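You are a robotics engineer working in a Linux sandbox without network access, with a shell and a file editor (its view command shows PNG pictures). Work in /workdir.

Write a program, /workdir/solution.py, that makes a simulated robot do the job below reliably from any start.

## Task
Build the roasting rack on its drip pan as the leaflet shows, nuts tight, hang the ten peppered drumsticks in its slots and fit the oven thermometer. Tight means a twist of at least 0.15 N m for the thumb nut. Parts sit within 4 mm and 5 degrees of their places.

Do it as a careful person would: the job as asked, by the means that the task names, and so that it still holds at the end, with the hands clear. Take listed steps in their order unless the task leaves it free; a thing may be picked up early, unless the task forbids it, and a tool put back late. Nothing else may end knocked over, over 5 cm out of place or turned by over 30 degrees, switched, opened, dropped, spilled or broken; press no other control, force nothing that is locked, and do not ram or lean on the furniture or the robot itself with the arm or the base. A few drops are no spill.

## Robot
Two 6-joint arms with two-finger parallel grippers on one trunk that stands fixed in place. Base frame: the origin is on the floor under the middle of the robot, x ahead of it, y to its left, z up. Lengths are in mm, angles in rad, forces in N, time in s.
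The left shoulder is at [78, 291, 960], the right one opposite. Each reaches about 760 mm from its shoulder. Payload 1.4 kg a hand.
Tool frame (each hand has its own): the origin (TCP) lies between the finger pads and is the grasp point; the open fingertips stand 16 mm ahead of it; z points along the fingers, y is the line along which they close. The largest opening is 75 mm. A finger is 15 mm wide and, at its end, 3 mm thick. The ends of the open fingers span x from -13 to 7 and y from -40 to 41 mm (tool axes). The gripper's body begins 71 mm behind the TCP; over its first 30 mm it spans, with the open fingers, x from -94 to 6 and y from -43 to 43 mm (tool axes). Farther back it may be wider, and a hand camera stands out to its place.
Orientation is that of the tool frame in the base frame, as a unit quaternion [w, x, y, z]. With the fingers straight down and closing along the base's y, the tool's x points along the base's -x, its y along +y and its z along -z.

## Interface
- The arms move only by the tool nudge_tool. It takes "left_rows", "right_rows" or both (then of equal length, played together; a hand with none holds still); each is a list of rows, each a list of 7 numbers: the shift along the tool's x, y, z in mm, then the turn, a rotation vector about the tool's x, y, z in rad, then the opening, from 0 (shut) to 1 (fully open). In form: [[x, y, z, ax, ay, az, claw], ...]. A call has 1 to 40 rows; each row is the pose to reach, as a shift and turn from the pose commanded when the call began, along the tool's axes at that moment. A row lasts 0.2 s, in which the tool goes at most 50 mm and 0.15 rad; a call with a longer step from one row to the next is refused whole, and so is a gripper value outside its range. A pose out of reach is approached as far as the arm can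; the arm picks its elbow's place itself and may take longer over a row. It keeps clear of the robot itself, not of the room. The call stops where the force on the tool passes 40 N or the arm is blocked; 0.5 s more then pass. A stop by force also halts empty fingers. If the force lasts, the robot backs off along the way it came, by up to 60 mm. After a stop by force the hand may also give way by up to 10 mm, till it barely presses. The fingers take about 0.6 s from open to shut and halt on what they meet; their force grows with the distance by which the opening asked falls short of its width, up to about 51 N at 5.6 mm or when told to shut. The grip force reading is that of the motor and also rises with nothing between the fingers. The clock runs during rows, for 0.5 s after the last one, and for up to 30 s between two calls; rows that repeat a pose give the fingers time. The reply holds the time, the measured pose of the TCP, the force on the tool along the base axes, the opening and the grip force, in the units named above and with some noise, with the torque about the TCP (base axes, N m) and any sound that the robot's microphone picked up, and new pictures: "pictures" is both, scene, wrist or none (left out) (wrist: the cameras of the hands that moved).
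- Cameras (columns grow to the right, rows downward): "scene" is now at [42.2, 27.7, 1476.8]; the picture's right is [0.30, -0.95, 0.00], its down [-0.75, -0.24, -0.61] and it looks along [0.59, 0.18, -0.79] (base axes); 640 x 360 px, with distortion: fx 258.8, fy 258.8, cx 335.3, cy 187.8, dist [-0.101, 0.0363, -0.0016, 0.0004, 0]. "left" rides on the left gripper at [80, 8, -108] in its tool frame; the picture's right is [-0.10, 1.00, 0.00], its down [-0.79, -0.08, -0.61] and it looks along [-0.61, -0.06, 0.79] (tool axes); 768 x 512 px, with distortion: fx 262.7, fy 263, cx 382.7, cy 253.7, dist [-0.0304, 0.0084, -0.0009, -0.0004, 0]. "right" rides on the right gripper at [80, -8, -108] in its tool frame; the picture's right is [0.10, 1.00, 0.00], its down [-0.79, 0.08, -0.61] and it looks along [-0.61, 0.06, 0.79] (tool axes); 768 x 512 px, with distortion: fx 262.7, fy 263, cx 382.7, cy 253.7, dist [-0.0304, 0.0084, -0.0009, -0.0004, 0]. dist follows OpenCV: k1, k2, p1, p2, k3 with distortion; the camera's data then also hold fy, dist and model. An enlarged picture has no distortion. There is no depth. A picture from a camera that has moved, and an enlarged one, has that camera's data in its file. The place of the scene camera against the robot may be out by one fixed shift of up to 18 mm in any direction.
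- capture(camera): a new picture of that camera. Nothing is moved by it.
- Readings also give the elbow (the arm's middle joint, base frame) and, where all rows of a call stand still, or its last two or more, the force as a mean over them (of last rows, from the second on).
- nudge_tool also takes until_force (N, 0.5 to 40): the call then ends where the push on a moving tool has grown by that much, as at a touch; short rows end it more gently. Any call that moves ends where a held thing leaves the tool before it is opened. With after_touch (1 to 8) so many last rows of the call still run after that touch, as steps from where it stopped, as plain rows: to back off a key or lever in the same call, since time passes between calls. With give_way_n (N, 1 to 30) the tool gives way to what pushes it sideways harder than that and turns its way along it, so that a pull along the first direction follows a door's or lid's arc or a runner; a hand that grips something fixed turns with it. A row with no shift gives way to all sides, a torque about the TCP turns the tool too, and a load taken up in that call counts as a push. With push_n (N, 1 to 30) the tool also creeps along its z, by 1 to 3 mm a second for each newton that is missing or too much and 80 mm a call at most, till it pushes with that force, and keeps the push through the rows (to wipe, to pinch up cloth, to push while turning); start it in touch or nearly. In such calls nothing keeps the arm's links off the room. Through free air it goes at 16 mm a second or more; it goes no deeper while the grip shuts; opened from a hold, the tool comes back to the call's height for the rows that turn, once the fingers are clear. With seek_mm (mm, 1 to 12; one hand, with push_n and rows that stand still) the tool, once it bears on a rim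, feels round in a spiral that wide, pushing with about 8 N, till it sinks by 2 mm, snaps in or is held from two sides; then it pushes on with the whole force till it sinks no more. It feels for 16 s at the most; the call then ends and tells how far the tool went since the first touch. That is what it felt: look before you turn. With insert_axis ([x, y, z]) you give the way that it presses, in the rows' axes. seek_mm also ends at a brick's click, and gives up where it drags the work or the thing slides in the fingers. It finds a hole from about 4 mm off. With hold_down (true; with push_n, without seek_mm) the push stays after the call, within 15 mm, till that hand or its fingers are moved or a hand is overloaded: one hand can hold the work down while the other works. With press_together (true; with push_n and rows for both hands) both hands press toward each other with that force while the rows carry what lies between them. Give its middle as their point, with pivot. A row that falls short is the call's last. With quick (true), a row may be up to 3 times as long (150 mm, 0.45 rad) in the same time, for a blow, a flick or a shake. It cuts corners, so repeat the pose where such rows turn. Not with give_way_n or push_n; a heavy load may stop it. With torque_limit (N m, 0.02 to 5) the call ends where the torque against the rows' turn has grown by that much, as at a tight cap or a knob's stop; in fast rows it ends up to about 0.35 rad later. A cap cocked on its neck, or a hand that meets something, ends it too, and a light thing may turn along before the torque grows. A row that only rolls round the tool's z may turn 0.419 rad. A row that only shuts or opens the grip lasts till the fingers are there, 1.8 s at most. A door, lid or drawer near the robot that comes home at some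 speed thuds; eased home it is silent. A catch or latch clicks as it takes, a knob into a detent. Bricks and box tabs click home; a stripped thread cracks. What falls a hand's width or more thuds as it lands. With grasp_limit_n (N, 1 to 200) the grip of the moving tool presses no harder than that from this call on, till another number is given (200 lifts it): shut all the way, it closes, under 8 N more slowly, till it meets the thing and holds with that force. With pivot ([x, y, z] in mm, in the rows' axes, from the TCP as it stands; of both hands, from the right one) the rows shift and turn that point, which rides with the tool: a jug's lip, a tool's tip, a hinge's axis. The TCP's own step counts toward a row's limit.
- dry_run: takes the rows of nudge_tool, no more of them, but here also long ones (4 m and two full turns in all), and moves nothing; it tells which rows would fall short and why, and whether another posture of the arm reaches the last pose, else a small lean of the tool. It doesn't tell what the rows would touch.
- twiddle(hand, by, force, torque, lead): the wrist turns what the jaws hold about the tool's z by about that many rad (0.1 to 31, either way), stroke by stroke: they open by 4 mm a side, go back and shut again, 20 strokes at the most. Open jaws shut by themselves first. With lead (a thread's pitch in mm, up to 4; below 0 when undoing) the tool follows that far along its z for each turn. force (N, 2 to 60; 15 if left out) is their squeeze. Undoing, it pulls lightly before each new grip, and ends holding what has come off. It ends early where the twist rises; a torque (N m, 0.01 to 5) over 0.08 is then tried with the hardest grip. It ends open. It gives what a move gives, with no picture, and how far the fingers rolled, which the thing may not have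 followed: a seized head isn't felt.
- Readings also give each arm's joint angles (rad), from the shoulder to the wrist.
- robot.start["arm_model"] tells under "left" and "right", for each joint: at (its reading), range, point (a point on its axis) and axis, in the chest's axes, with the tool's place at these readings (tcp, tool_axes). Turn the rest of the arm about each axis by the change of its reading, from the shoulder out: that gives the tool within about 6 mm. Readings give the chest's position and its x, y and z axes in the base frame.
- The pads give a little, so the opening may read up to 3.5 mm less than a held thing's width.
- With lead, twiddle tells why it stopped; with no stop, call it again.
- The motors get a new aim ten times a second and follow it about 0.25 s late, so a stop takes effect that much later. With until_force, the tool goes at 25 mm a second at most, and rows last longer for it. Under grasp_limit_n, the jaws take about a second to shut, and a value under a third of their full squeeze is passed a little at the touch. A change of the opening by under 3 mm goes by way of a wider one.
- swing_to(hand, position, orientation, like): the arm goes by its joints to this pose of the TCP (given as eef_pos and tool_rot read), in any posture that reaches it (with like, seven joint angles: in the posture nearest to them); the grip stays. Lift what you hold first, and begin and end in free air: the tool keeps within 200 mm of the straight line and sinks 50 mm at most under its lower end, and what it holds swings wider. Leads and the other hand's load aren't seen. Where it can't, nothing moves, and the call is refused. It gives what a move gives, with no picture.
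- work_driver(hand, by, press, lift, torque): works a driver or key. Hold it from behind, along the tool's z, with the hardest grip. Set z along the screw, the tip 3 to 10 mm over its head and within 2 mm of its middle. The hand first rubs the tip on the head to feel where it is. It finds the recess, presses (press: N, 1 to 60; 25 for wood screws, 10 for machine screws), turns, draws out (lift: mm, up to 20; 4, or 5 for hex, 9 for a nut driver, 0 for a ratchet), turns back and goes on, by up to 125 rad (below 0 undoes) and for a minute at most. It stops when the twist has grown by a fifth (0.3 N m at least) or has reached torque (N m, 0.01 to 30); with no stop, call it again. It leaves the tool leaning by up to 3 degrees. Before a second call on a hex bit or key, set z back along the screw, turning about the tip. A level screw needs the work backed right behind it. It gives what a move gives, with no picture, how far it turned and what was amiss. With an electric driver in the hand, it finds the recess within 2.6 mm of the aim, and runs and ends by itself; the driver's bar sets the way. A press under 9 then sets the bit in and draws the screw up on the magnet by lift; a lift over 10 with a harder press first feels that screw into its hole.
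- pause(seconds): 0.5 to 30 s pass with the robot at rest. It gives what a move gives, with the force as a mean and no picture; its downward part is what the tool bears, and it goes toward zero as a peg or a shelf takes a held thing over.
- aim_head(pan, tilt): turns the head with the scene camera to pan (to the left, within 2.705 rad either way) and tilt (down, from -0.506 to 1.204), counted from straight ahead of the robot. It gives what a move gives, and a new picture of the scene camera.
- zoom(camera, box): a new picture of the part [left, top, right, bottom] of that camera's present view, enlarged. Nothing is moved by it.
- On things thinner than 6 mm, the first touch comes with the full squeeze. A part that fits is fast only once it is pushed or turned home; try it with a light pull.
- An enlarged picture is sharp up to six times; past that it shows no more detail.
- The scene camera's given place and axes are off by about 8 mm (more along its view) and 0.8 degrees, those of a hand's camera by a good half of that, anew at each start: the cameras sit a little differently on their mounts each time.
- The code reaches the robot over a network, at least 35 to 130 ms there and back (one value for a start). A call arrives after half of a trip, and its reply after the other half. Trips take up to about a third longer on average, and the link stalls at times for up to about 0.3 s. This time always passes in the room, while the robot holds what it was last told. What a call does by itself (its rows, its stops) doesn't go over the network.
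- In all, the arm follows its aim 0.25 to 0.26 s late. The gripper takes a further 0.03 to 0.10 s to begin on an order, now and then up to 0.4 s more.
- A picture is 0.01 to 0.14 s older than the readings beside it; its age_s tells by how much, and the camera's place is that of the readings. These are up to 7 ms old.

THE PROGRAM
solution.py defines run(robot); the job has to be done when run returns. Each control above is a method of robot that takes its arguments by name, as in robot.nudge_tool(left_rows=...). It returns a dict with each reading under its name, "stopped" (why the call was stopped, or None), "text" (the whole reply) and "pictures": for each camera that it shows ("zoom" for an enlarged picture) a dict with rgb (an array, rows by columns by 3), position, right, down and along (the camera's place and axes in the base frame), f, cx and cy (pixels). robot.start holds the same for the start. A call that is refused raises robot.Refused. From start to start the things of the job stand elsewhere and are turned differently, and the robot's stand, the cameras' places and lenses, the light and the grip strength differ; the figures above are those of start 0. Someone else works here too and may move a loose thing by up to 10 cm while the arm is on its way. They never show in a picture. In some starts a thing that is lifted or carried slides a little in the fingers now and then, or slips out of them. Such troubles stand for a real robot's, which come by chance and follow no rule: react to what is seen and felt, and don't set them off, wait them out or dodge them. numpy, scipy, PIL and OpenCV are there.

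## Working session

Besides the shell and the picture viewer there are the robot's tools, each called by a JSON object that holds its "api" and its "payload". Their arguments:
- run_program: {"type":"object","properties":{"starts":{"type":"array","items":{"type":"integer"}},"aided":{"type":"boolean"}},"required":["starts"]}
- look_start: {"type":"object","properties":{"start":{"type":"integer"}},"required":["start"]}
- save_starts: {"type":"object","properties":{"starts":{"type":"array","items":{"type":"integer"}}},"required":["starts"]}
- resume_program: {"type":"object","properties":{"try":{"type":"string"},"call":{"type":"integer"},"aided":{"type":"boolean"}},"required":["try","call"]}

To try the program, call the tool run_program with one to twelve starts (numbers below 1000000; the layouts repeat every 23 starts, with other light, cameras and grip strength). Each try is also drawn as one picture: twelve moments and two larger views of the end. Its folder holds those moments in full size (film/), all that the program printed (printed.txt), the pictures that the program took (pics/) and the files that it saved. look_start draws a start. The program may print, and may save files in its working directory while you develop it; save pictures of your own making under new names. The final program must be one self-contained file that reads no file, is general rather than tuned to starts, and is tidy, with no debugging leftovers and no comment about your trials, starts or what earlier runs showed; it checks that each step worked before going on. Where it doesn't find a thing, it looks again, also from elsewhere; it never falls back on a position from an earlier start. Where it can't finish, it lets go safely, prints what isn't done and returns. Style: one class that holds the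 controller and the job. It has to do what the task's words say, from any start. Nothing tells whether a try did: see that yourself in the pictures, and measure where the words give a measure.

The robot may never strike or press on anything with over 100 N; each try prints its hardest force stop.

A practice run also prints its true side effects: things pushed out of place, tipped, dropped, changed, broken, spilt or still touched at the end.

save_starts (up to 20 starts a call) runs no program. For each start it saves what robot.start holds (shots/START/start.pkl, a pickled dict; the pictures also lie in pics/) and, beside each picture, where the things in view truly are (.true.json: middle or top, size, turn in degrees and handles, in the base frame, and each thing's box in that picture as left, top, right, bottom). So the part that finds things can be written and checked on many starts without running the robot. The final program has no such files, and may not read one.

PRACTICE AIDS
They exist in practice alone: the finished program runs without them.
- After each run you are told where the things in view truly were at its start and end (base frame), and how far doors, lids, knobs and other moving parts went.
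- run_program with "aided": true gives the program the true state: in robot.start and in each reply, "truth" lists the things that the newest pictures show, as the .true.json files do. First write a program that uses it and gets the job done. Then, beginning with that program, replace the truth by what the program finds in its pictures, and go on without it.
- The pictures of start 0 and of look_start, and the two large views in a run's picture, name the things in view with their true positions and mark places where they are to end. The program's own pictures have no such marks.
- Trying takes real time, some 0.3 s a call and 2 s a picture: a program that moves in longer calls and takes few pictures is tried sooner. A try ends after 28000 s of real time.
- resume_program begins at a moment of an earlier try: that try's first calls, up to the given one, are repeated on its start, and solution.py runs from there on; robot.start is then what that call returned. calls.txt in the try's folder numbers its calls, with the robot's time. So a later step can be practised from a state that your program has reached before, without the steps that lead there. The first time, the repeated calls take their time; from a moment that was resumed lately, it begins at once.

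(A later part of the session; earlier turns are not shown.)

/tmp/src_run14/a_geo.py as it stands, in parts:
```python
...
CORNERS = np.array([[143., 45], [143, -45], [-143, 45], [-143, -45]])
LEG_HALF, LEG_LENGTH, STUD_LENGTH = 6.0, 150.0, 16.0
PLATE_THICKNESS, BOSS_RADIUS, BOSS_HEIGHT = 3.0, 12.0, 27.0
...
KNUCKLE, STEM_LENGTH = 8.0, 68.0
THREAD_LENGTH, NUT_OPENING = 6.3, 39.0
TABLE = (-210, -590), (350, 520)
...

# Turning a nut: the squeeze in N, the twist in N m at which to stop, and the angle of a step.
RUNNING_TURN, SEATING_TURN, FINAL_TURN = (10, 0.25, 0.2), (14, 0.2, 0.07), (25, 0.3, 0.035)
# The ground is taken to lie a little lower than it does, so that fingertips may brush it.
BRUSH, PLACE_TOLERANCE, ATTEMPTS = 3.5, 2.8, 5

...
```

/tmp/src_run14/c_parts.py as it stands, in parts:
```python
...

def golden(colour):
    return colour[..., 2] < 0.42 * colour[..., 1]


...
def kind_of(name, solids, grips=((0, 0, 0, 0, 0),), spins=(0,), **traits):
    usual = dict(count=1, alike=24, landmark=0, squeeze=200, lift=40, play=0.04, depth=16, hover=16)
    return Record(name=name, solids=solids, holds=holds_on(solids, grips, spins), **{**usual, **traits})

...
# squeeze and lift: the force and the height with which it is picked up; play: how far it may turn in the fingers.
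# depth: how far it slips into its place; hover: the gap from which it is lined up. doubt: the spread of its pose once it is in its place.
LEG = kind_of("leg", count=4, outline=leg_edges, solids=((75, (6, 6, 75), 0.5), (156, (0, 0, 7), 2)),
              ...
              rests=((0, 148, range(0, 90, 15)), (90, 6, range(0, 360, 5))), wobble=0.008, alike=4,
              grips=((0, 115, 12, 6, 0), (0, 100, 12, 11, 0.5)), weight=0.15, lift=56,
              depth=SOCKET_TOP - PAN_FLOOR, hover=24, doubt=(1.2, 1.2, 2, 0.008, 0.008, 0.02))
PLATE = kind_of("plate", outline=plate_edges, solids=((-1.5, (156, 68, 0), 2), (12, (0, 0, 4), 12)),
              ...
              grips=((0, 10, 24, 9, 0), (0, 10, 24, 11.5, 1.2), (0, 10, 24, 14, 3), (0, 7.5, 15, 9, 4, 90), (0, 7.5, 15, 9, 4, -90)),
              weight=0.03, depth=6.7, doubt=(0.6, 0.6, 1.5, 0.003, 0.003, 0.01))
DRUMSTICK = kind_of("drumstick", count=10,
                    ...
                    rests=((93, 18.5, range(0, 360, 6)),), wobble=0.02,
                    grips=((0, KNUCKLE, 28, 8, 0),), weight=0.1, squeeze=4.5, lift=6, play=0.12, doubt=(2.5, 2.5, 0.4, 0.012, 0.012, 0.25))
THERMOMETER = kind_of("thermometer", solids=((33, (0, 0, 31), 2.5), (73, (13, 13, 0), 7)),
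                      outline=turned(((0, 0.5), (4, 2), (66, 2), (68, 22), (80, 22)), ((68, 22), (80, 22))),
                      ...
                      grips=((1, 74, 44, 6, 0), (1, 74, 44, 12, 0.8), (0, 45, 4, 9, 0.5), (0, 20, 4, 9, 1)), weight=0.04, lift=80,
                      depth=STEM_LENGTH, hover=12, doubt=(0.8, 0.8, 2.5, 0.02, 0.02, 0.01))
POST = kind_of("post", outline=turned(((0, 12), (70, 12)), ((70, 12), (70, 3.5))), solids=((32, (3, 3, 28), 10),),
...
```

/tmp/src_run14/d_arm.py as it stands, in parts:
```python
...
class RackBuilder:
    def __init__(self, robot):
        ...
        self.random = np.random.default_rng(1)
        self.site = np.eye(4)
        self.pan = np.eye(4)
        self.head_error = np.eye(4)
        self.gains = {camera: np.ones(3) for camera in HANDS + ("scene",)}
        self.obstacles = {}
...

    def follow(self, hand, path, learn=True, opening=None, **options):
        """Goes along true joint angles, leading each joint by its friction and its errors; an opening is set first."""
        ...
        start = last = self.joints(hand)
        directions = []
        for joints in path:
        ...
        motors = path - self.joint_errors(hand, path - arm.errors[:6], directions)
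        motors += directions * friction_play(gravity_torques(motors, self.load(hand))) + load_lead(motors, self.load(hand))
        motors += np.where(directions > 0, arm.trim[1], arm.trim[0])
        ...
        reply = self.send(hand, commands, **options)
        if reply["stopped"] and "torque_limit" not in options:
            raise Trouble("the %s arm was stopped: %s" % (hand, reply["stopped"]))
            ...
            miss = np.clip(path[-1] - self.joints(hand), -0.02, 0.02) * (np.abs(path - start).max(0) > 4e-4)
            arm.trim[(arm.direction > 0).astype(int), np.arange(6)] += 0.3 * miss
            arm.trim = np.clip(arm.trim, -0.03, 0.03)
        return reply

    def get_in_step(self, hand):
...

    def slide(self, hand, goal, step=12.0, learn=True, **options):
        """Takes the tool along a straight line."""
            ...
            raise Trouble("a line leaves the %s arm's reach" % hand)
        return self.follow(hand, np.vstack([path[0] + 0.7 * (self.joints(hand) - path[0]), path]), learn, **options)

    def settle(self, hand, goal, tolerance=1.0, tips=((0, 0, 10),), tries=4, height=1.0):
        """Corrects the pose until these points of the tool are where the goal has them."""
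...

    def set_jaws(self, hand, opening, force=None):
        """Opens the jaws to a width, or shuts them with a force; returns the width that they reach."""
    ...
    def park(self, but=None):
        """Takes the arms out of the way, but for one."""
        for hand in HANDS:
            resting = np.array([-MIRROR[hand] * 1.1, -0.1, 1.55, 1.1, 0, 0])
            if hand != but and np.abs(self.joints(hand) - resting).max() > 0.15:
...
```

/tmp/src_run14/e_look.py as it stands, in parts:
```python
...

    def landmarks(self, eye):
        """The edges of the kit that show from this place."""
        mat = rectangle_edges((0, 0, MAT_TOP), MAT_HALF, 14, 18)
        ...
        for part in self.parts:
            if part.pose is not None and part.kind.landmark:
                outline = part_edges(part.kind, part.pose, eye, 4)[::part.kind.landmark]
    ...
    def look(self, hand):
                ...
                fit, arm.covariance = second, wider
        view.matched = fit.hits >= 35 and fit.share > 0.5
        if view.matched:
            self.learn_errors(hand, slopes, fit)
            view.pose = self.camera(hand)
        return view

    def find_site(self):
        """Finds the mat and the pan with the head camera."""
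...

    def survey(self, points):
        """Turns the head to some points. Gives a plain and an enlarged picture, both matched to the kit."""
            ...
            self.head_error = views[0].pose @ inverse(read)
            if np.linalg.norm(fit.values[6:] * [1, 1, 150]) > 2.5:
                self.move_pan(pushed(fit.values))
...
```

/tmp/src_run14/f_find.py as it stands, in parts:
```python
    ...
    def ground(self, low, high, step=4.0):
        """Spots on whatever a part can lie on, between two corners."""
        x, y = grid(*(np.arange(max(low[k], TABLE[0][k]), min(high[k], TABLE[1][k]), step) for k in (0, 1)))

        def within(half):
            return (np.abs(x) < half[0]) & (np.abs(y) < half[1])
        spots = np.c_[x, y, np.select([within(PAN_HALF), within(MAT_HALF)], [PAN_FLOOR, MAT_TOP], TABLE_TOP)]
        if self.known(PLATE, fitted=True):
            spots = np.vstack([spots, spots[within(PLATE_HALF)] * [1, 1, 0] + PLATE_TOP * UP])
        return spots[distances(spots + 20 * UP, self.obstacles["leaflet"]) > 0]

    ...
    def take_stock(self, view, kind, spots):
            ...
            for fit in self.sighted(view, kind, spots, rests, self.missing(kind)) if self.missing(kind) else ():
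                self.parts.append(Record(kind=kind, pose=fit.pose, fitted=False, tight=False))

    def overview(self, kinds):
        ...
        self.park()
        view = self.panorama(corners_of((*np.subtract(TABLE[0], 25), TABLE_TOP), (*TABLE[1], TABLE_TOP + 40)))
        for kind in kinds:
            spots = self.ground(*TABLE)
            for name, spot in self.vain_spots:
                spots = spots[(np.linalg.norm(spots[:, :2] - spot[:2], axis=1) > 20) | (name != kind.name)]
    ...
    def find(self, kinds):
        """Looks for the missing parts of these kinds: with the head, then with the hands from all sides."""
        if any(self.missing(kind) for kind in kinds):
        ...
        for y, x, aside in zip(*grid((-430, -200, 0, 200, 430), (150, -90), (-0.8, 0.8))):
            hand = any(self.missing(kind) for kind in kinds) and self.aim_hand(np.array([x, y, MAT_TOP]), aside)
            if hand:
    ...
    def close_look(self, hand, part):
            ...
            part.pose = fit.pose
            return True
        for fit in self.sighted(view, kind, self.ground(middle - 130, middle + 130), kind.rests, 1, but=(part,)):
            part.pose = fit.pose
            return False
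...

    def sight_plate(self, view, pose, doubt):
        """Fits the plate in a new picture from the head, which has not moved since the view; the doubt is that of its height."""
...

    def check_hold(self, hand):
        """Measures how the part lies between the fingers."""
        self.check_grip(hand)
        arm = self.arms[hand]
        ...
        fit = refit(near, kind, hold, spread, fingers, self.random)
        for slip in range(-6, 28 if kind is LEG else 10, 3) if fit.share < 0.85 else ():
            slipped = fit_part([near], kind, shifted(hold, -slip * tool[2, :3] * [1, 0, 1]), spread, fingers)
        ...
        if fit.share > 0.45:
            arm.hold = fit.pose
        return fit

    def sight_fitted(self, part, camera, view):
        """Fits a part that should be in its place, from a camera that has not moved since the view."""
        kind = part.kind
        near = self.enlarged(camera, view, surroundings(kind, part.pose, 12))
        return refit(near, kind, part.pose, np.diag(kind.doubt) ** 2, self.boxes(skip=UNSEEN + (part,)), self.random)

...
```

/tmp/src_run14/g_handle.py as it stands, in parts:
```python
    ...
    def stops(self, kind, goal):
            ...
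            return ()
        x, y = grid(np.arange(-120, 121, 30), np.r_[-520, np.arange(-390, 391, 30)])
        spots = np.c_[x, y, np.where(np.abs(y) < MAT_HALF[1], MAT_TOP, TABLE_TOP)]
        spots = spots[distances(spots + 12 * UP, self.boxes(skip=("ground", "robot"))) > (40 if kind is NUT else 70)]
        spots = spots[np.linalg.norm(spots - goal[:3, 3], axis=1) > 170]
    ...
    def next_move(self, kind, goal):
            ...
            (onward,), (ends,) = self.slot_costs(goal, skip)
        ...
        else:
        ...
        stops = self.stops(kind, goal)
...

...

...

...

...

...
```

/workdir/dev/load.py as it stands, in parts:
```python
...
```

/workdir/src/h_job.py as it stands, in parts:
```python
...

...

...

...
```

View /workdir/runs/014_start41/film.png

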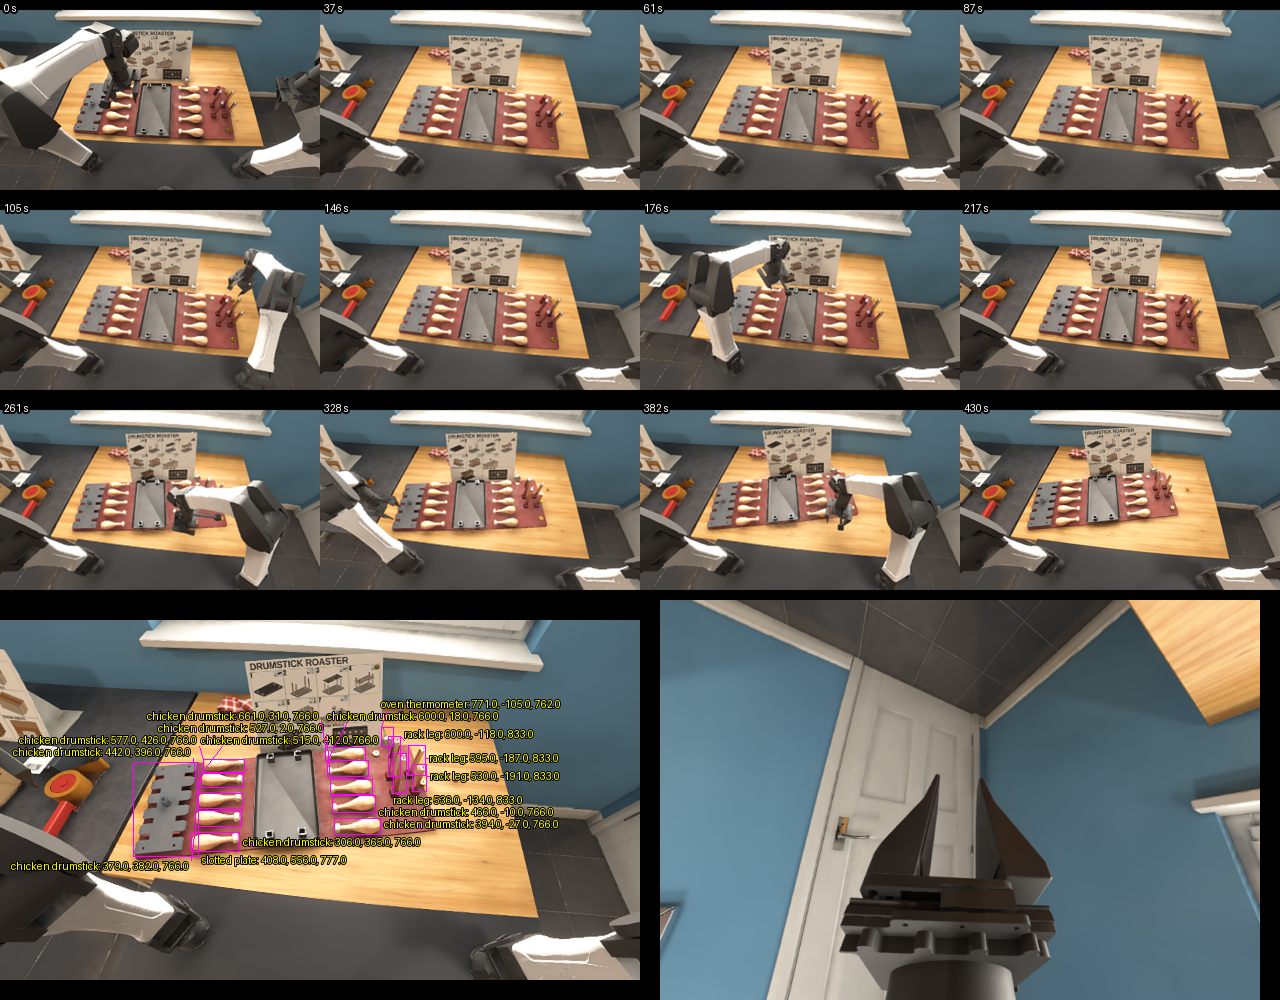

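```bash
cd /workdir; cp -r src /tmp/src_014; mkdir -p dev/old; cp -r src dev/old/src_014; cd dev; grep -h "  look" ../runs/014_start{23,24,26,28,29,32,34,35,37,39}/log.txt | python -c "
import sys,re,numpy as np
S=[];D=[];un=0
for l in sys.stdin:
    t=int(re.findall(r' (\d+)s\]',l)[0])
    if t<95: continue
    if 'UNM' in l: un+=1; continue
    w=l.split(); S.append(float(w[5])); D.append(np.linalg.norm([float(v) for v in re.findall(r'\[([^\]]*)\]',l)[1].split()]))
print(len(S),un,np.percentile(S,[1,5,10,25,50]),np.percentile(D,[50,90,95,99]))"
cat > /tmp/e.py <<'E'
import sys; sys.path.insert(0,'/workdir/dev')
from ed import *
# ---- motion
swap('d_arm.py','    def follow(self','        directions = []','''    def follow(self, hand, path, learn=0.3, opening=None, onward=False, press=0.0, **options):
        """Goes along true joint angles, leading each joint by its friction and its errors, and learns a share of its miss.

        An opening is set first. Onward, a joint is only turned round where the path itself turns it.
        The tool presses down with the given force on what it meets along the path."""
        arm, load = self.arms[hand], self.load(hand)
        if np.isnan(path).any():
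            raise Trouble("a way leaves the %s arm's reach" % hand)
        if not arm.in_step:
            self.get_in_step(hand)
        start = last = path[0] if onward else self.joints(hand)
''')
sub('d_arm.py','friction_play(gravity_torques(motors, self.load(hand))) + load_lead(motors, self.load(hand))','friction_play(gravity_torques(motors, load)) + load_lead(motors, load - press / 9.81)')
sub('d_arm.py','''        if reply["stopped"] and "torque_limit" not in options:''','''        if reply["stopped"]:''')
sub('d_arm.py','+= 0.3 * miss','+= learn * miss')
sub('d_arm.py','''            arm.trim = np.clip(arm.trim, -0.03, 0.03)
        return reply
''','''            arm.trim = np.clip(arm.trim, -0.03, 0.03)
''')
sub('d_arm.py','step=12.0, learn=True, **options):','step=12.0, learn=0.3):')
sub('d_arm.py','        return self.follow(hand, np.vstack([path[0] + 0.7 * (self.joints(hand) - path[0]), path]), learn, **options)','        self.follow(hand, np.vstack([path[0] + 0.7 * (self.joints(hand) - path[0]), path]), learn)')
swap('d_arm.py','    def settle(self','    def set_jaws','''    def settle(self, hand, goal, tolerance, tips=((0, 0, 10),), tries=3, height=1.0):
        """Creeps down to a pose, each joint from one side only, until these points of the tool are where the goal has them."""
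        end, above = self.solve(hand, shifted(goal, np.array([[0], [5]]) * UP))
        sides = np.where(np.abs(above - end) < 1e-5, -self.arms[hand].direction, np.sign(above - end))
        path = end + sides * np.maximum(np.abs(above - end), 0.007) * np.r_[1, np.linspace(1, 0, 9)][:, None]
        for _ in range(tries):
            self.follow(hand, path, learn=0.7)
            if np.linalg.norm((placed(goal, tips) - placed(self.tool(hand), tips)) * [1, 1, height], axis=1).max() < tolerance:
                break

    def plumb(self, hand, tool, start, end, step=2.5):
        """Goes straight down or up from one height over a tool pose to another."""
        heights = np.linspace(start, end, int(abs(end - start) / step) + 2)
        self.follow(hand, self.solve(hand, shifted(tool, heights[:, None] * UP)), learn=0, onward=True)

''')
sub('d_arm.py','''        self.site = np.eye(4)
        self.pan = np.eye(4)
        self.head_error = np.eye(4)
''','''        self.site = self.table = self.pan = self.head_error = np.eye(4)
''')
sub('g_handle.py','learn=False','learn=0',0)
# ---- constants
swap('a_geo.py','# Turning a nut: the squeeze','# The ground is taken','''# Turning a nut: the radius on which a fingertip circles on it and its push, then the squeeze of the last strokes,
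# and the twist, in N m over the arm's own friction, that they must meet.
FINGERTIP = np.array([6., 0, 15.3])
CRANK_RADIUS, CRANK_PUSH, STROKE_SQUEEZE, TIGHT_TWIST = 7.5, 8.0, 35, 0.24
''')
sub('a_geo.py','BRUSH, PLACE_TOLERANCE, ATTEMPTS = 3.5, 2.8, 5','BRUSH, ATTEMPTS = 3.5, 8')
sub('a_geo.py','THREAD_LENGTH, NUT_OPENING = 6.3, 39.0','THREAD_LENGTH, NUT_HEIGHT, NUT_OPENING = 6.3, 15.0, 39.0')
sub('a_geo.py','LEG_HALF, LEG_LENGTH,','HOLES = np.c_[CORNERS, np.zeros(4)]\nLEG_HALF, LEG_LENGTH,')
# ---- parts
sub('c_parts.py','def golden(colour):','''def socket_edges(eye, step):
    return np.vstack([rectangle_edges((0, 0, 0), (half, half), step) for half in (10.5, 6.6)])


def best_guess(random, sight, tips, misses):
    """The change of a part's place that is most likely to let its tips in, after they were stopped at these offsets.

    The place is least sure along the line of sight."""
    if not misses:
        return np.zeros(6)
    along = unit(sight * [1, 1, 0])
    spread = np.array([np.r_[1.0 * along, 0, 0, 0], np.r_[0.65 * np.cross(UP, along), 0, 0, 0], [0, 0, 0, 0, 0, 0.003]])
    changes = random.normal(size=(1500, 3)) * random.choice([1, 1, 2.2], (1500, 1)) @ spread
    offsets = changes[:, None, :2] + changes[:, None, 5:] * np.cross(UP, tips)[:, :2]

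    def chances(tried):
        return 0.85 * np.exp(-np.linalg.norm(offsets - tried[:, None], axis=-1).max(-1) ** 4)

    return changes[np.argmax(chances(offsets[:300]) @ np.prod(1 - chances(np.array(misses)), 0))]


def golden(colour):''')
sub('c_parts.py','depth=16, hover=16)','depth=16, hover=16, tolerance=4)')
sub('c_parts.py','''# depth: how far it slips into its place; hover: the gap from which it is lined up. doubt: the spread of its pose once it is in its place.''',
'''# depth: how far it slips into its place; mouth: the edges of what it slips into or over; hover: the gap from which
# it is lined up. doubt: the spread of its pose once it is in its place; tolerance: how far off that it may be seen.''')
sub('c_parts.py','weight=0.15, lift=56,\n              depth=SOCKET_TOP - PAN_FLOOR, hover=24, doubt=(1.2, 1.2, 2, 0.008, 0.008, 0.02))','weight=0.15, lift=72,\n              depth=SOCKET_TOP - PAN_FLOOR, mouth=socket_edges, hover=38, doubt=(1.5, 1.5, 2, 0.008, 0.008, 0.02), tolerance=7)')
sub('c_parts.py','weight=0.03, depth=6.7, doubt=(0.6, 0.6, 1.5, 0.003, 0.003, 0.01))','weight=0.03, depth=6.7, mouth=turned(((-13, 2.85), (-1, 2.85), (0, 2.2)), ((-13, 4), (0, 2.2))),\n              doubt=(1.0, 1.0, 1.5, 0.003, 0.003, 0.01))')
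sub('c_parts.py','doubt=(2.5, 2.5, 0.4, 0.012, 0.012, 0.25))','\n                    doubt=(2.5, 2.5, 0.4, 0.012, 0.012, 0.25), tolerance=2.8)')
sub('c_parts.py','play=0.12, \n','play=0.12,\n')
sub('c_parts.py','depth=STEM_LENGTH, hover=12, doubt=','depth=STEM_LENGTH, mouth=turned(((-BOSS_HEIGHT, BOSS_RADIUS), (0, BOSS_RADIUS)), ((0, BOSS_RADIUS), (0, 2.6))),\n                      hover=14, doubt=')
# ---- looking
sub('e_look.py','''        view.matched = fit.hits >= 35 and fit.share > 0.5
''','''        view.matched = fit.hits >= 35 and fit.share > 0.5
        if "unexplored" not in self.obstacles and (not view.matched or fit.share < 0.58 or np.linalg.norm(fit.values[:3]) > 8):
            self.track_site()
''')
swap('e_look.py','    def find_site(self','    def survey(self','''    def sight_site(self):
        """Finds the mat and the pan with the head camera. Gives their pose in the site frame so far, and the view from there."""
        for pan, tilt in ((0, 1.0), (0.25, 0.95), (-0.25, 0.95)):
            picture = self.call("aim_head", pan=pan, tilt=tilt)["pictures"]["scene"]
            view = self.covered("scene", make_view(picture, inverse(self.site) @ camera_pose(picture), self.gains["scene"]))
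            edges, mat = self.landmarks(view.pose[:3, 3], loose=False), np.eye(4)
            for shift, angle, counts, blur in ((12, 3 * DEG, (14, 22, 5), 4), (4, DEG, (3, 3, 3), 2.5)):
                x, y, yaw = grid(*(np.arange(-count, count + 1) for count in counts))
                poses = mat @ frame(shift * np.c_[x, y, 0 * x], spin(2, angle * yaw))
                mat = poses[np.argmax(edge_scores(view, edge_field(redness(view), blur), edges_at(poses, edges[::2])))]
            edges = self.landmarks(placed(inverse(mat), [view.pose[:3, 3]])[0], loose=False)
            level = mat @ frame((0, 0, MAT_TOP))
            fit = fit_edges([view], lambda change, _: edges_at(nudged(level, change) @ frame((0, 0, -MAT_TOP)), edges),
                            [20, 20, 12, 0.7 * DEG, 0.7 * DEG, 3 * DEG], (8, 5, 3, 2, 2))
            if fit.share > 0.5:
                mat = nudged(mat, fit.values * [1, 1, 0, 0, 0, 1])
                view.error = frame((0, 0, MAT_TOP)) @ inverse(nudged(level, fit.values)) @ mat
                view.pose = view.error @ inverse(mat) @ view.pose
                return mat, view
        raise Trouble("the mat with the pan is not in sight")

    def track_site(self):
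        """Makes sure that the mat lies where it did; if it has been moved, the site frame follows it."""
        mat, view = self.sight_site()
        if np.linalg.norm(difference(mat, np.eye(4)) * [1, 1, 1, 0, 0, 300]) < 12:
            return
        self.site, self.table, self.head_error = self.site @ mat, inverse(mat) @ self.table, view.error
        self.place_room()
        for part in self.parts:
            if part.pose is not None and (np.abs(middle_of(part.kind, part.pose)[:2]) > MAT_HALF).any():
                part.pose = inverse(mat) @ part.pose
        for arm in self.arms.values():
            arm.covariance[SHOULDER_SHIFT, SHOULDER_SHIFT] += np.diag([4, 4, 0]) ** 2
            arm.covariance[0, 0] += (0.4 * DEG) ** 2
        raise Trouble("the mat has been moved")

    def place_room(self):
        """Records the obstacles that do not move with the mat."""
        chest = frame(np.mean([self.shoulder(hand)[:3, 3] for hand in HANDS], 0), self.site[:3, :3].T)
        self.obstacles.update(robot=robot_boxes(chest), leaflet=[block((212, -230, 700), (400, 230, 1010), self.table)],
                              ground=[block((-240, -620, 600), (600, 620, TABLE_TOP - BRUSH), self.table),
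                                      block((*np.negative(MAT_HALF), 700), (*MAT_HALF, MAT_TOP - BRUSH))])

''')
sub('e_look.py','''    def landmarks(self, eye):
        """The edges of the kit that show from this place."""''','''    def landmarks(self, eye, loose=True):
        """The edges of the kit that show from this place, with or without those of the loose parts."""''')
sub('e_look.py','if part.pose is not None and part.kind.landmark:','if part.pose is not None and part.kind.landmark and (loose or part.fitted):')
sub('e_look.py','[1, 1, 150]) > 2.5:','[1, 1, 150]) > 1.8:')
# ---- finding
swap('f_find.py','        x, y = grid(*(np.arange(max(low','        def within','''        x, y = grid(*(np.arange(low[k], high[k], step) for k in (0, 1)))

''')
sub('f_find.py','''        if self.known(PLATE, fitted=True):
            spots = np.vstack([spots, spots[within(PLATE_HALF)] * [1, 1, 0] + PLATE_TOP * UP])
''','''        on_table = placed(inverse(self.table), spots)[:, :2]
        kept = spots[((on_table > TABLE[0]) & (on_table < TABLE[1])).all(1) | within(MAT_HALF)]
        spots = np.vstack([kept] + [spots[within(PLATE_HALF)] * [1, 1, 0] + PLATE_TOP * UP for _ in self.known(PLATE, fitted=True)])
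''')
sub('f_find.py','fitted=False, tight=False))','fitted=False, tight=False, allowance=0))')
sub('f_find.py','''        view = self.panorama(corners_of((*np.subtract(TABLE[0], 25), TABLE_TOP), (*TABLE[1], TABLE_TOP + 40)))
        for kind in kinds:
            spots = self.ground(*TABLE)
''','''        self.track_site()
        corners = corners_of((*np.subtract(TABLE[0], 25), TABLE_TOP), (*TABLE[1], TABLE_TOP + 40))
        corners = np.vstack([corners, placed(self.table, corners)])
        view = self.panorama(corners)
        for kind in kinds:
            spots = self.ground(corners.min(0), corners.max(0))
''')
sub('f_find.py','''        """Looks for the missing parts of these kinds: with the head, then with the hands from all sides."""''','''        """Looks for the missing parts of these kinds: with the head, then with the hands from all sides, till one of the first is found."""''')
sub('f_find.py','hand = any(self.missing(kind) for kind in kinds) and self.aim_hand','hand = not self.known(kinds[0]) and self.aim_hand')
sub('f_find.py','''            return True
        for fit in self.sighted(view''','''            return True
        self.track_site()
        for fit in self.sighted(view''')
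swap('f_find.py','    def sight_plate(self','        self.check_grip(hand)','''    def sight_plate(self, hand, view):
        """Measures how the plate lies in a hand, from the head, which has not moved since the view. Gives the places of its holes."""
        self.check_grip(hand)
        pose = self.held(hand)
        near = self.enlarged("scene", view, placed(pose, corners_of((-170, -85, 0), (170, 85, 0))))
        fit = refit(near, PLATE, pose, np.diag([3, 3, 2.5, 0.02, 0.02, 0.03]) ** 2, (), self.random)
        if fit.share > 0.5:
            self.arms[hand].hold = inverse(self.tool(hand)) @ fit.pose
        return placed(self.held(hand), HOLES * np.sign(pose[0, 0]))

    def sight_mouth(self, hand, view, place):
        """The held part's place, by where the hand's camera, which has not moved since the view, sees what it slips into or over."""
        kind = self.arms[hand].part.kind
        mouth = shifted(place, kind.depth * UP)
        edges = edges_at(mouth, kind.mouth(placed(inverse(mouth), [view.pose[:3, 3]])[0], 1.5))
        near = self.enlarged(hand, view, placed(mouth, corners_of((-22, -22, -22), (22, 22, 10))))
        shifts = np.array(grid(*[np.arange(-6, 6.1, 0.5)] * 2, [0])).T
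        scores = edge_scores(near, edge_field(near.soft, near.scale), edges_at(frame(shifts), edges))
        fit = fit_edges([near], lambda shift, _: edges_at(frame(shift), edges), [2, 2, 1], (3, 2, 2),
                        shifts[np.argmax(scores - 0.002 * (shifts ** 2).sum(1))])
        if fit.share > 0.5:
            return shifted(place, fit.values)
        self.track_site()
        return place

    def check_hold(self, hand):
        """Measures how the part lies between the fingers; returns the view."""
''')
sub('f_find.py','range(-6, 28 if kind is LEG else 10, 3)','range(-6, 40 if kind is LEG else 10, 3)')
sub('f_find.py','''            arm.hold = fit.pose
        return fit
''','''            arm.hold = fit.pose
        return view
''')
swap('f_find.py','        kind = part.kind\n\n        def miss',None,'''        kind, tolerance = part.kind, part.kind.tolerance + part.allowance

        def miss(fit):
            offset = (fit.pose[:3, 3] - goal[:3, 3]) * [1, 1, kind is not NUT]
            return np.linalg.norm(offset) if fit.share > (0.6 if kind is NUT else 0.5) else np.inf

        fit = self.sight_fitted(part, camera, view or self.look(camera))
        if miss(fit) > tolerance:
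            other = "scene" if camera in HANDS else self.aim_hand(placed(part.pose, [kind.holds.heights[0] * UP])[0])
            if other:
                fit = min(fit, self.sight_fitted(part, other, self.rack_view() if other == "scene" else self.look(other)), key=miss)
        if miss(fit) == np.inf:
            self.track_site()
            self.forget([part])
            raise Trouble("a %s is not in its place" % kind.name)
        if miss(fit) > tolerance:
            part.pose, part.fitted, part.allowance = fit.pose, False, part.allowance + 0.4
            raise Trouble("a %s sits %.1f mm off its place" % (kind.name, miss(fit)))
        return fit
''')
# ---- handling
sub('g_handle.py','''        x, y = grid(np.arange(-120, 121, 30), np.r_[-520, np.arange(-390, 391, 30)])
        spots = np.c_[x, y, np.where(np.abs(y) < MAT_HALF[1], MAT_TOP, TABLE_TOP)]
''','''        spots = np.vstack([self.ground((-120, -520), (121, -519), 30), self.ground((-120, -390), (121, 391), 30)])
        spots = spots[spots[:, 2] < PAN_FLOOR]
''')
sub('g_handle.py','''            taking += [[5.0 * (part.pose[1, 3] * goal[1, 3] < 0)] for part in parts]
''','''            taking += [[5.0 * (part.pose[1, 3] * goal[1, 3] < 0)] for part in parts]
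            if astray:
                taking, tools = self.slot_costs(shifted(astray.pose, 3 * UP), skip)
''')
sub('g_handle.py','skip, kind.depth + kind.hover)','skip, kind.depth + 14)')
sub('g_handle.py','''        self.slide(hand, self.backed_off(tool, 12), step=16)
        self.slide(hand, tool, step=5)
        self.settle(hand, tool, 1.4)
''','''        self.slide(hand, self.backed_off(tool, 8), step=12)
        self.settle(hand, tool, 1.5)
''')
swap('g_handle.py','        self.lower(hand, tool, 3)\n','    def bring(self','''        self.slide(hand, shifted(tool, -3 * UP), step=4, learn=0)
        self.let_go(hand, place)

    def hovering(self, hand, place, tool):
        """The tool pose from which the held part and its place show side by side."""
        kind, tool = self.arms[hand].part.kind, self.carrying(hand, place, tool)
        inward, across = -unit(place[:3, 3] * [1, 1, 0]), unit(tool[:3, 1] * [1, 1, 0])
        aside = np.copysign(26, across @ inward) * across + 20 * (inward - across * (across @ inward))
        share, gap = grid((0, 0.5, 1) if kind is LEG else (0,), np.linspace(8, kind.hover, 6))
        tools = shifted(tool, share[:, None] * aside + (kind.depth + gap[:, None]) * UP)
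        joints = self.solve(hand, tools)
        free = self.margin(hand, joints) > 0.03
        free[free] = self.clearance(hand, joints[free], self.boxes(), self.arms[hand].width) > 3
        return tools[np.argmax(free * (gap + 30 * share))]

    def mate(self, hand, place, tool):
        """Lowers the held part into or over its place; where it is stopped at the mouth, it is lifted and tried elsewhere.

        Returns the place as it was found."""
        arm, depth, misses = self.arms[hand], self.arms[hand].part.kind.depth, []
        for _ in range(4):
            self.travel(hand, self.hovering(hand, place, tool))
            view = self.check_hold(hand)
            seat = self.sight_mouth(hand, view, place)
            self.glide(hand, shifted(self.carrying(hand, seat, tool), (depth + 9) * UP))
            for _ in range(6):
                guess = best_guess(self.random, seat[:3, 3] - view.pose[:3, 3], np.zeros((1, 3)), misses)
                tool = self.carrying(hand, nudged(seat, guess), tool)
                self.settle(hand, shifted(tool, (depth + 4) * UP), 0.6, [arm.hold[:3, 3]], height=0.25)
                misses.append([(self.held(hand) - seat)[:2, 3]])
                self.plumb(hand, tool, depth + 4, depth - 7)
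                self.check_grip(hand)
                if (self.held(hand) - seat)[2, 3] < depth - 3.4:
                    self.plumb(hand, tool, depth - 7, -6, step=5)
                    if (self.held(hand) - seat)[2, 3] < depth / 2:
                        return shifted(place, (seat - place)[:3, 3] * [1, 1, 0])
                self.plumb(hand, tool, depth - 7, depth + 7, step=7)
        raise Trouble("a %s does not go into its place" % arm.part.kind.name)

''')
swap('g_handle.py','    def go_round(self',None,'''    def spin_down(self, plan, nut):
        """Spins a nut down its stud with a fingertip that circles on its top, till it sinks no more."""
        hand, angles = plan.hand, np.linspace(0, -4 * np.pi, 25)
        circle = nut.pose[:3, 3] + np.c_[CRANK_RADIUS * np.cos(angles), CRANK_RADIUS * np.sin(angles), np.full(25, NUT_HEIGHT)]
        tools = frame(circle, pointing((plan.first + plan.last) / 2, max(plan.lean, 20 * DEG))) @ frame(-FINGERTIP)
        self.travel(hand, shifted(tools[0], 22 * UP))
        self.set_jaws(hand, 0, 200)
        self.look(hand)
        self.slide(hand, shifted(tools[0], 8 * UP))
        self.settle(hand, shifted(tools[0], 3 * UP), 1.0, [FINGERTIP], height=0.4)
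        self.plumb(hand, tools[0], 3, -3)
        heights = [0]
        for count in (1, 25, 25, 25, 13, 13):
            self.follow(hand, self.solve(hand, shifted(tools[:count], heights[-1] * UP)), learn=0, onward=True, press=CRANK_PUSH)
            heights.append((self.tool(hand) - tools[0])[2] @ np.r_[FINGERTIP, 1])
            if heights[-1] < heights[1] - THREAD_LENGTH + 0.7:
                break
        self.slide(hand, shifted(self.tool(hand), 14 * UP), learn=0)

    def go_round(self, plan, nut, start, end, step, **options):
        """Swings the tool round a nut from one heading to another; returns how far it ends off the nut's axis."""
        count = int(abs(end - start) / step) + 1
        shares = np.r_[0.4, np.arange(1, count) + 0.2, count, count + 0.4] / (count + 0.4)
        self.follow(plan.hand, self.solve(plan.hand, nut_holds(nut.pose, start + (end - start) * shares, plan.lean)), **options)
        tool = self.tool(plan.hand)
        return np.linalg.norm((tool - nut_holds(nut.pose, heading_of(tool), plan.lean))[:2] @ [-2, 0, 9, 1])

    def stroke(self, plan, nut, idle=None):
        """One clockwise stroke round a nut, which gives the twist read at each of its steps.

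        Without the twists of an idle stroke it is idle itself; with them it grips, and ends once the nut is tight."""
        hand, twists = plan.hand, []
        headings = np.linspace(plan.first, plan.last, int((plan.first - plan.last) / 0.4) + 2)
        self.settle(hand, nut_holds(nut.pose, plan.first, plan.lean), 1.5, tries=2)
        if idle is not None and not 18 < self.set_jaws(hand, 0, STROKE_SQUEEZE) < 27:
            raise Trouble("the fingers miss a nut")
        for k, (start, end) in enumerate(zip(headings, headings[1:])):
            aside = self.go_round(plan, nut, start, end, 0.1, learn=0)
            twists.append(self.arms[hand].torque[2])
            nut.tight = idle is not None and twists[k] > idle[k] + TIGHT_TWIST
            if nut.tight or aside > 5:
                break
        self.set_jaws(hand, NUT_OPENING, 200)
        self.go_round(plan, nut, end, plan.first, 0.3, quick=True)
        return twists + [np.inf] * len(headings)

    def tighten(self, nut, goal):
        """Runs a nut down its stud, and turns it on until it resists a twist well over the one asked for."""
        plan = self.stroke_plan(nut)
        hand = plan.hand
        self.park(but=hand)
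        if nut.pose[2, 3] > PLATE_TOP + 2:
            self.spin_down(plan, nut)
        nut.pose = shifted(nut.pose, (PLATE_TOP - nut.pose[2, 3]) * UP)
        self.arms[hand].opening = NUT_OPENING
        self.travel(hand, self.backed_off(nut_holds(nut.pose, plan.first, plan.lean), 28))
        self.look(hand)
        self.slide(hand, shifted(nut_holds(nut.pose, plan.first, plan.lean), 6 * UP), step=8)
        idle = self.stroke(plan, nut)
        for _ in range(int(50 / (plan.first - plan.last))):
            self.stroke(plan, nut, idle)
            if nut.tight:
                break
        self.draw_back(hand)
        height = self.confirm(nut, goal, "scene", self.rack_view()).pose[2, 3] - PLATE_TOP
        if height > 3 or not nut.tight:
            nut.pose, nut.tight = shifted(nut.pose, height * UP), False
            raise Trouble("a nut does not come tight")
''')
# ---- job
swap('h_job.py','        self.parts, self.obstacles, self.site = [], {}','        for hand in HANDS:\n            pose','''        self.parts, self.obstacles, self.site, self.table = [], {}, frame((440, 30, 0)), np.eye(4)
''')
swap('h_job.py','        self.find_site()\n','        self.move_pan(np.eye(4))','''        mat, view = self.sight_site()
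        self.site, self.head_error = self.site @ mat, view.error
        self.balance("scene", [view])
        self.place_room()
''')
swap('h_job.py','        self.obstacles["robot"] = robot_boxes(frame(np.mean([self.shoulder','    def done(self','''        self.place_room()

    def push_in(self, kind, goal):
        """Fits a leg, a nut or the thermometer, which go into their places from above."""
        hand, tool = self.bring(kind, goal)
        place = self.mate(hand, goal, tool)
        self.confirm(self.let_go(hand, place, fitted=True), place, hand)

    def fit_plate(self, goal):
        """Puts the plate over the four studs, with the head's camera watching it; where a stud stops it, it is tried elsewhere."""
        on_studs, view = shifted(goal, STUD_LENGTH * UP), self.rack_view()
        hand, tool = self.bring(PLATE, goal)
        self.travel(hand, shifted(self.carrying(hand, on_studs, tool), 24 * UP))
        self.sight_plate(hand, view)
        misses = []
        for attempt in range(30):
            if attempt % 10 == 0:
                self.track_site()
                view = self.survey(placed(goal, HOLES))[0]
            aim = nudged(on_studs, best_guess(self.random, goal[:3, 3] - view.pose[:3, 3], HOLES, misses))
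            for _ in range(4):
                tool = self.carrying(hand, aim, tool)
                self.settle(hand, shifted(tool, 5 * UP), 0, tries=1)
                holes = self.sight_plate(hand, view)
                if np.linalg.norm((holes - placed(aim, HOLES) - 5 * UP) * [1, 1, 0.2], axis=1).max() < 0.75:
                    break
            misses.append((holes - placed(on_studs, HOLES))[:, :2])
            self.plumb(hand, tool, 5, -7)
            if self.sight_plate(hand, view)[:, 2].max() < on_studs[2, 3] - 3:
                self.plumb(hand, tool, -7, -STUD_LENGTH - 6, step=4)
                self.confirm(self.let_go(hand, goal, fitted=True), goal, "scene", self.rack_view())
                self.forget(self.known(THERMOMETER))
                return
            self.plumb(hand, tool, -7, 14, step=5)
        raise Trouble("the plate does not go over the studs")

    def straightened(self, hand, goal, tool):
        """The tool pose at a slot, leant so that the held drumstick, which does not quite swing free, hangs straight."""
        across = tool[:3, 1]
        tilt = np.cross((tool @ self.arms[hand].hold)[:3, 2], UP) @ across
        tools = np.array([self.carrying(hand, goal, nudged(tool, np.r_[0, 0, 0, share * tilt * across])) for share in (1, 0.7, 0.4, 0)])
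        ways = shifted(tools[:, None], np.array([[0, 0, 8], [0, 40 * np.sign(goal[1, 3]), 9]]))
        return tools[np.argmax(np.r_[np.isfinite(self.strain(hand, ways, self.boxes(), 28 + JAW_ROOM, least=1))[:-1], True])]

    def hang_drumstick(self, goal):
        """Slides a drumstick's shank into its slot from the side, and sets its knuckle down on the plate."""
        hand, tool = self.bring(DRUMSTICK, goal)
        arm, outward = self.arms[hand], np.sign(goal[1, 3]) * goal[:3, 1]
        if np.linalg.norm(self.held(hand)[:3, 3] - goal[:3, 3]) < 35:
            tool = self.carrying(hand, goal, self.tool(hand))
        else:
            self.glide(hand, shifted(self.carrying(hand, goal, tool), 62 * outward + 10 * UP))
            self.check_hold(hand)
            tool = self.straightened(hand, goal, tool)
            self.slide(hand, shifted(tool, 36 * outward + 10 * UP), step=8)
            self.slide(hand, shifted(tool, 8 * UP), step=6)
        self.settle(hand, shifted(tool, 2 * UP), 1.0, [knuckle_of(arm.hold)], height=0.5)
        self.check_grip(hand)
        pose = frame(goal[:3, 3], spin(2, heading_of(tool)))
        self.confirm(self.let_go(hand, pose, fitted=True), goal, hand)

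''')
sub('h_job.py','''            self.tighten(self.occupant(NUT, goal), goal)
            self.rack_view()
''','''            self.tighten(self.occupant(NUT, goal), goal)
''')
# ---- debug
D='/workdir/dev/dbg.py'
swap(D,'    def check_hold(s','    def true(s','''    def check_hold(s,hand,*a,**k):
        h=inverse(s.tool(hand))@s.held(hand); v=RackBuilder.check_hold(s,hand,*a,**k); p=s.arms[hand].hold; d=difference(p,h); kind=s.arms[hand].part.kind
        s.mark(kind,s.tool(hand)@p); s.say('  hold',LAST[0],d[:3],d[3:]/DEG,'w',s.arms[hand].width,'tilt %.1f'%(np.arccos(np.clip((s.tool(hand)@p)[2,2],-1,1))/DEG)); return v
    def plumb(s,hand,tool,a,b,**k):
        A=s.arms[hand]; pt=np.r_[FINGERTIP,1] if A.part is None else A.hold[:,3]; p0=((s.tool(hand)-tool)@pt)[:3]
        RackBuilder.plumb(s,hand,tool,a,b,**k)
        if b<a: s.say('  plumb %.0f>%.0f'%(a,b),'aim',(tool@pt)[:2],'from',p0,'to',((s.tool(hand)-tool)@pt)[:3],'F',A.force.round())
    def sight_mouth(s,hand,view,place):
        p=RackBuilder.sight_mouth(s,hand,view,place); s.say('  mouth',LAST[0],(p-place)[:3,3])
        if s.pending: s.pending[-1][0].extra=[('mouth '+s.arms[hand].part.kind.name,p)]
        return p
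    def sight_site(s):
        m,v=RackBuilder.sight_site(s); s.say('  site',LAST[0],m[:2,3],'%.2f'%(turn_of(m[:3,:3])[2]/DEG)); return m,v
''')
swap(D,'    def sight_plate(s','    def sight_fitted(s','''    def sight_plate(s,hand,view):
        pose=s.held(hand); r=RackBuilder.sight_plate(s,hand,view); p=s.held(hand); d=difference(p,pose); s.mark(PLATE,p)
        s.say('  plate',LAST[0],p[:3,3],(turn_of(p[:3,:3])/DEG*100).round()/100,'moved',d[:3],d[3:]/DEG,'top %.1f'%(r[:,2].max()-923)); return r
''')
swap(D,'    def settle(s','    def recover(s','''    def settle(s,hand,goal,tol,tips=((0,0,10),),**k):
        n=s.n; RackBuilder.settle(s,hand,goal,tol,tips,**k)
        if tol and s.n-n>1: s.say('  settle',s.n-n,(placed(s.tool(hand),tips)-placed(goal,tips))[0])
''')
swap(D,'    def turn_nut(s','    def rep(s','''    def follow(s,hand,path,*a,**k):
        RackBuilder.follow(s,hand,path,*a,**k)
        if k.get('press'): s.say('    crank',len(path),placed(s.tool(hand),[FINGERTIP])[0],'F',s.arms[hand].force.round())
    def stroke(s,plan,nut,idle=None):
        s.rounds=[]; r=RackBuilder.stroke(s,plan,nut,idle); s.say('  stroke','idle' if idle is None else nut.tight,' | '.join(s.rounds[:-1])); return r
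    def go_round(s,plan,nut,start,end,step,**k):
        aside=RackBuilder.go_round(s,plan,nut,start,end,step,**k); a=s.arms[plan.hand]
        s.rounds.append('T%d lag%.0f a%.1f w%.1f'%(a.torque[2]*100,(heading_of(s.tool(plan.hand))-end+np.pi)%(2*np.pi)/DEG-180,aside,a.width)); return aside
''')
sub(D,'class TimeUp','''LAST=['']
def _logged(f):
    def g(*a,**k):
        r=f(*a,**k); LAST[0]='%d %.2f'%(r.hits,r.share); return r
    return g
fit_edges=_logged(fit_edges); refit=_logged(refit)
class TimeUp''')
sub('/workdir/dev/load.py',"    for name,p in getattr(v,'extra',[]): outline_on","""    for name,p in getattr(v,'extra',[]):
        if name.startswith('mouth'):
            k=globals()[name[6:].upper()]; m=shifted(p,k.depth*UP); dots(v,edges_at(m,k.mouth(placed(inverse(m),[v.pose[:3,3]])[0],1.5)),1,(255,0,255),im); continue
        outline_on""")
E
python /tmp/e.py; cat mock.py | head -120
```

```text
298 71 [0.5597 0.6185 0.63   0.67   0.71  ] [0.90552168 2.71750634 3.4430973  5.49142867]
from load import *
def desc(p): return '%s t%d y%d'%(middle_of(p.kind,p.pose).round().astype(int),np.arccos(np.clip(p.pose[2,2],-1,1))/DEG,np.arctan2(p.pose[1,2],p.pose[0,2])/DEG)
def hl(T): return 'h%d l%d r%d'%(heading_of(T)/DEG,np.arctan2(-T[2,0],-T[2,2])/DEG,np.arcsin(T[2,1])/DEG)
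PANS={0:(440,130),1:(440,30),2:(440,130),3:(440,30),4:(440,80),5:(490,130),6:(390,30),7:(390,130),8:(490,30),9:(490,30),10:(490,-20),11:(490,-20),12:(490,-70),13:(490,30),14:(440,-20),15:(490,-70),16:(490,-20),17:(490,30),18:(390,80),19:(490,-20)}
class MockRobot:
    class Refused(Exception): pass
    def __init__(s):
        s.start=pickle.load(open('/workdir/shots/0/start.pkl','rb')); s.t=0; s.n=0; s.w={h:75. for h in HANDS}; s.between={h:0 for h in HANDS}; s.seated=lambda:False
        s.pose={h:frame(s.start[h+'_eef_pos'],Rotation.from_quat(np.roll(s.start[h+'_tool_rot'],-1)).as_matrix()) for h in HANDS}
    def reply(s):
        r=dict(t=s.t,stopped=None,text=''); s.n+=1
        for h in HANDS:
            r.update({h+'_eef_pos':s.pose[h][:3,3],h+'_tool_rot':np.roll(Rotation.from_matrix(s.pose[h][:3,:3]).as_quat(),1),h+'_gripper_width':s.w[h],h+'_ft_force':[0,0,0],h+'_wrist_torque':[0,0,0]})
        return r
    def nudge_tool(s,**k):
        json.dumps(k)
        for h in HANDS:
            rows=k.get(h+'_rows')
            if rows:
                rows=np.array(rows); assert len(rows)<=40 and np.isfinite(rows).all()
                w=max(rows[-1,6]*75,s.between[h]); s.t+=0.2*len(rows)+0.6+0.8*(abs(w-s.w[h])>1)
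                s.pose[h]=s.pose[h]@frame(rows[-1,:3],turn(rows[-1,3:6])); s.w[h]=w
        r=s.reply()
        if 'torque_limit' in k and s.seated(): r['stopped']='torque'
        return r
    def pause(s,seconds): s.t+=seconds; return s.reply()
    def swing_to(s,**k): json.dumps(k); return s.reply()
import load; load.friction_play=lambda t:0*t; load.load_lead=lambda j,l:0*j
class Mock(RackBuilder):
    quiet=False
    def __init__(s,n,nuts=()):
        RackBuilder.__init__(s,MockRobot()); s.n=n; s.nuts=nuts; s.pics=0; s.picks={}
        for a in s.arms.values(): a.errors[18:24]=0
    def say(s,*a):
        if not s.quiet: print('   [%ds]'%s.robot.t,*a)
    def find_site(s): s.site=frame((*PANS[s.n],0))
    def calibrate(s,h): pass
    def look(s,h,*a,**k): s.pics+=1
    def survey(s,p): s.pics+=2; return [None]
    def sight_plate(s,v,pose,d): return Record(share=1,pose=pose)
    def sight_fitted(s,part,c,v): s.pics+=1; return Record(share=1,pose=part.pose)
    def close_look(s,h,p,*a,**k): s.pics+=2; return True
    def check_hold(s,*a,**k): s.pics+=2; return Record(share=1)
    def settle(s,*a,**k): s.robot.t+=1.5; return 0
    def tighten(s,nut,goal):
        s.robot.seated=lambda:nut.pose[2,3]<PLATE_TOP+0.01; t=s.robot.t; p=s.stroke_plan(nut)
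        RackBuilder.tighten(s,nut,goal); s.say('   strokes',p.hand,'lean %d from %d span %d'%(p.lean/DEG,p.first/DEG,(p.first-p.last)/DEG),'%ds'%(s.robot.t-t))
    def recover(s):
        import traceback; s.say('RECOVER',traceback.format_exc().split('\n')[-2],[l.split(', in ')[-1] for l in traceback.format_exc().split('\n') if ', in ' in l]); RackBuilder.recover(s)
    def overview(s,kinds):
        def add(k,p): s.parts.append(Record(kind=k,pose=p,fitted=False,tight=False))
        if PLATE in kinds:
            add(PLATE,frame((0,365,764.5))); add(POST,frame((116,-367,750)))
            for x in(-35,30):
                for y in(-335,-400): add(LEG,frame((x,y,750)))
            for x in(-141,-65,-3,73,134):
                for k in(-1,1): add(DRUMSTICK,posed(DRUMSTICK,np.array([x,k*232,768.5]),spin(2,-k*np.pi/2)@spin(1,93*DEG)))
        if THERMOMETER in kinds and s.missing(THERMOMETER):
            t=[t for t in truth0(s.n) if 'therm' in t['name']][0]; A=spin(2,(t['yaw']+180)*DEG)@spin(1,t['tilt']*DEG)
            add(THERMOMETER,frame(np.array(t['centre'])-[*PANS[s.n],0]-40*A[:,2],A))
        if NUT in kinds and s.missing(NUT):
            rs=np.random.default_rng(s.n); nuts=list(s.nuts)
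            while s.missing(NUT):
                x,y,t,yaw=nuts.pop() if nuts else (rs.uniform(-190,200),rs.uniform(-500,-295),rs.choice([0,0,90,90,180]),rs.uniform(0,360))
                g=750 if abs(x)<170 and abs(y)<440 else 740
                if s.nuts or distances(np.array([[x,y,g+10.]]),s.boxes(skip=('ground',)))[0]>25: add(NUT,posed(NUT,np.array([x,y,g+{0:10,180:5,90:12}[t]]),spin(2,yaw*DEG)@spin(1,t*DEG)))
    def pick_up(s,move):
        s.robot.between[move.hand]=move.width-1; part=move.part; s.picks[part.kind.name]=s.picks.get(part.kind.name,0)+1
        if part.kind.name in SHOW: s.say('pick',move.hand,part.kind.name,desc(part),'at',move.height,hl(move.tool),'->',(move.place[:3,3]).round(),'t%d'%(np.arccos(move.place[2,2])/DEG),hl(move.end))
        return RackBuilder.pick_up(s,move)
    def draw_back(s,h): s.robot.between[h]=23 if s.parts and any(p.kind is NUT and p.fitted and not p.tight for p in s.parts) else 0; RackBuilder.draw_back(s,h)
    def turn_nut(s,plan,*a): s.robot.between[plan.hand]=23; return RackBuilder.turn_nut(s,plan,*a)
SHOW=('nut','drumstick','thermometer')
NUTS={1:[(82,-337,0,0),(136,-315,0,0),(-19,-474,0,0),(-85,-493,0,0)],5:[(-141,-326,0,0),(68,-303,0,0),(-57,-443,0,0),(206,-374,180,0)],7:[(183,-331,0,0),(90,-476,0,0),(-20,-486,0,0),(-181,-415,90,180)],
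      10:[(-42,-491,0,0),(-176,-448,0,0),(190,-420,0,0),(85,-395,0,0)],16:[(79,-320,0,0),(-129,-481,0,0),(64,-458,0,0),(-2,-399,0,0)],18:[(132,-307,0,0),(134,-444,0,0),(-121,-408,0,0),(0,-445,0,0)]}
if __name__=='__main__':
  for n in map(int,sys.argv[1:]):
    t=time.time(); b=Mock(n,NUTS.get(n,())); print(n,PANS[n])
    b.work()
    print('   sim %ds calls %d pics %d cpu %ds'%(b.robot.t,b.robot.n,b.pics,time.time()-t),b.picks,flush=True)
```

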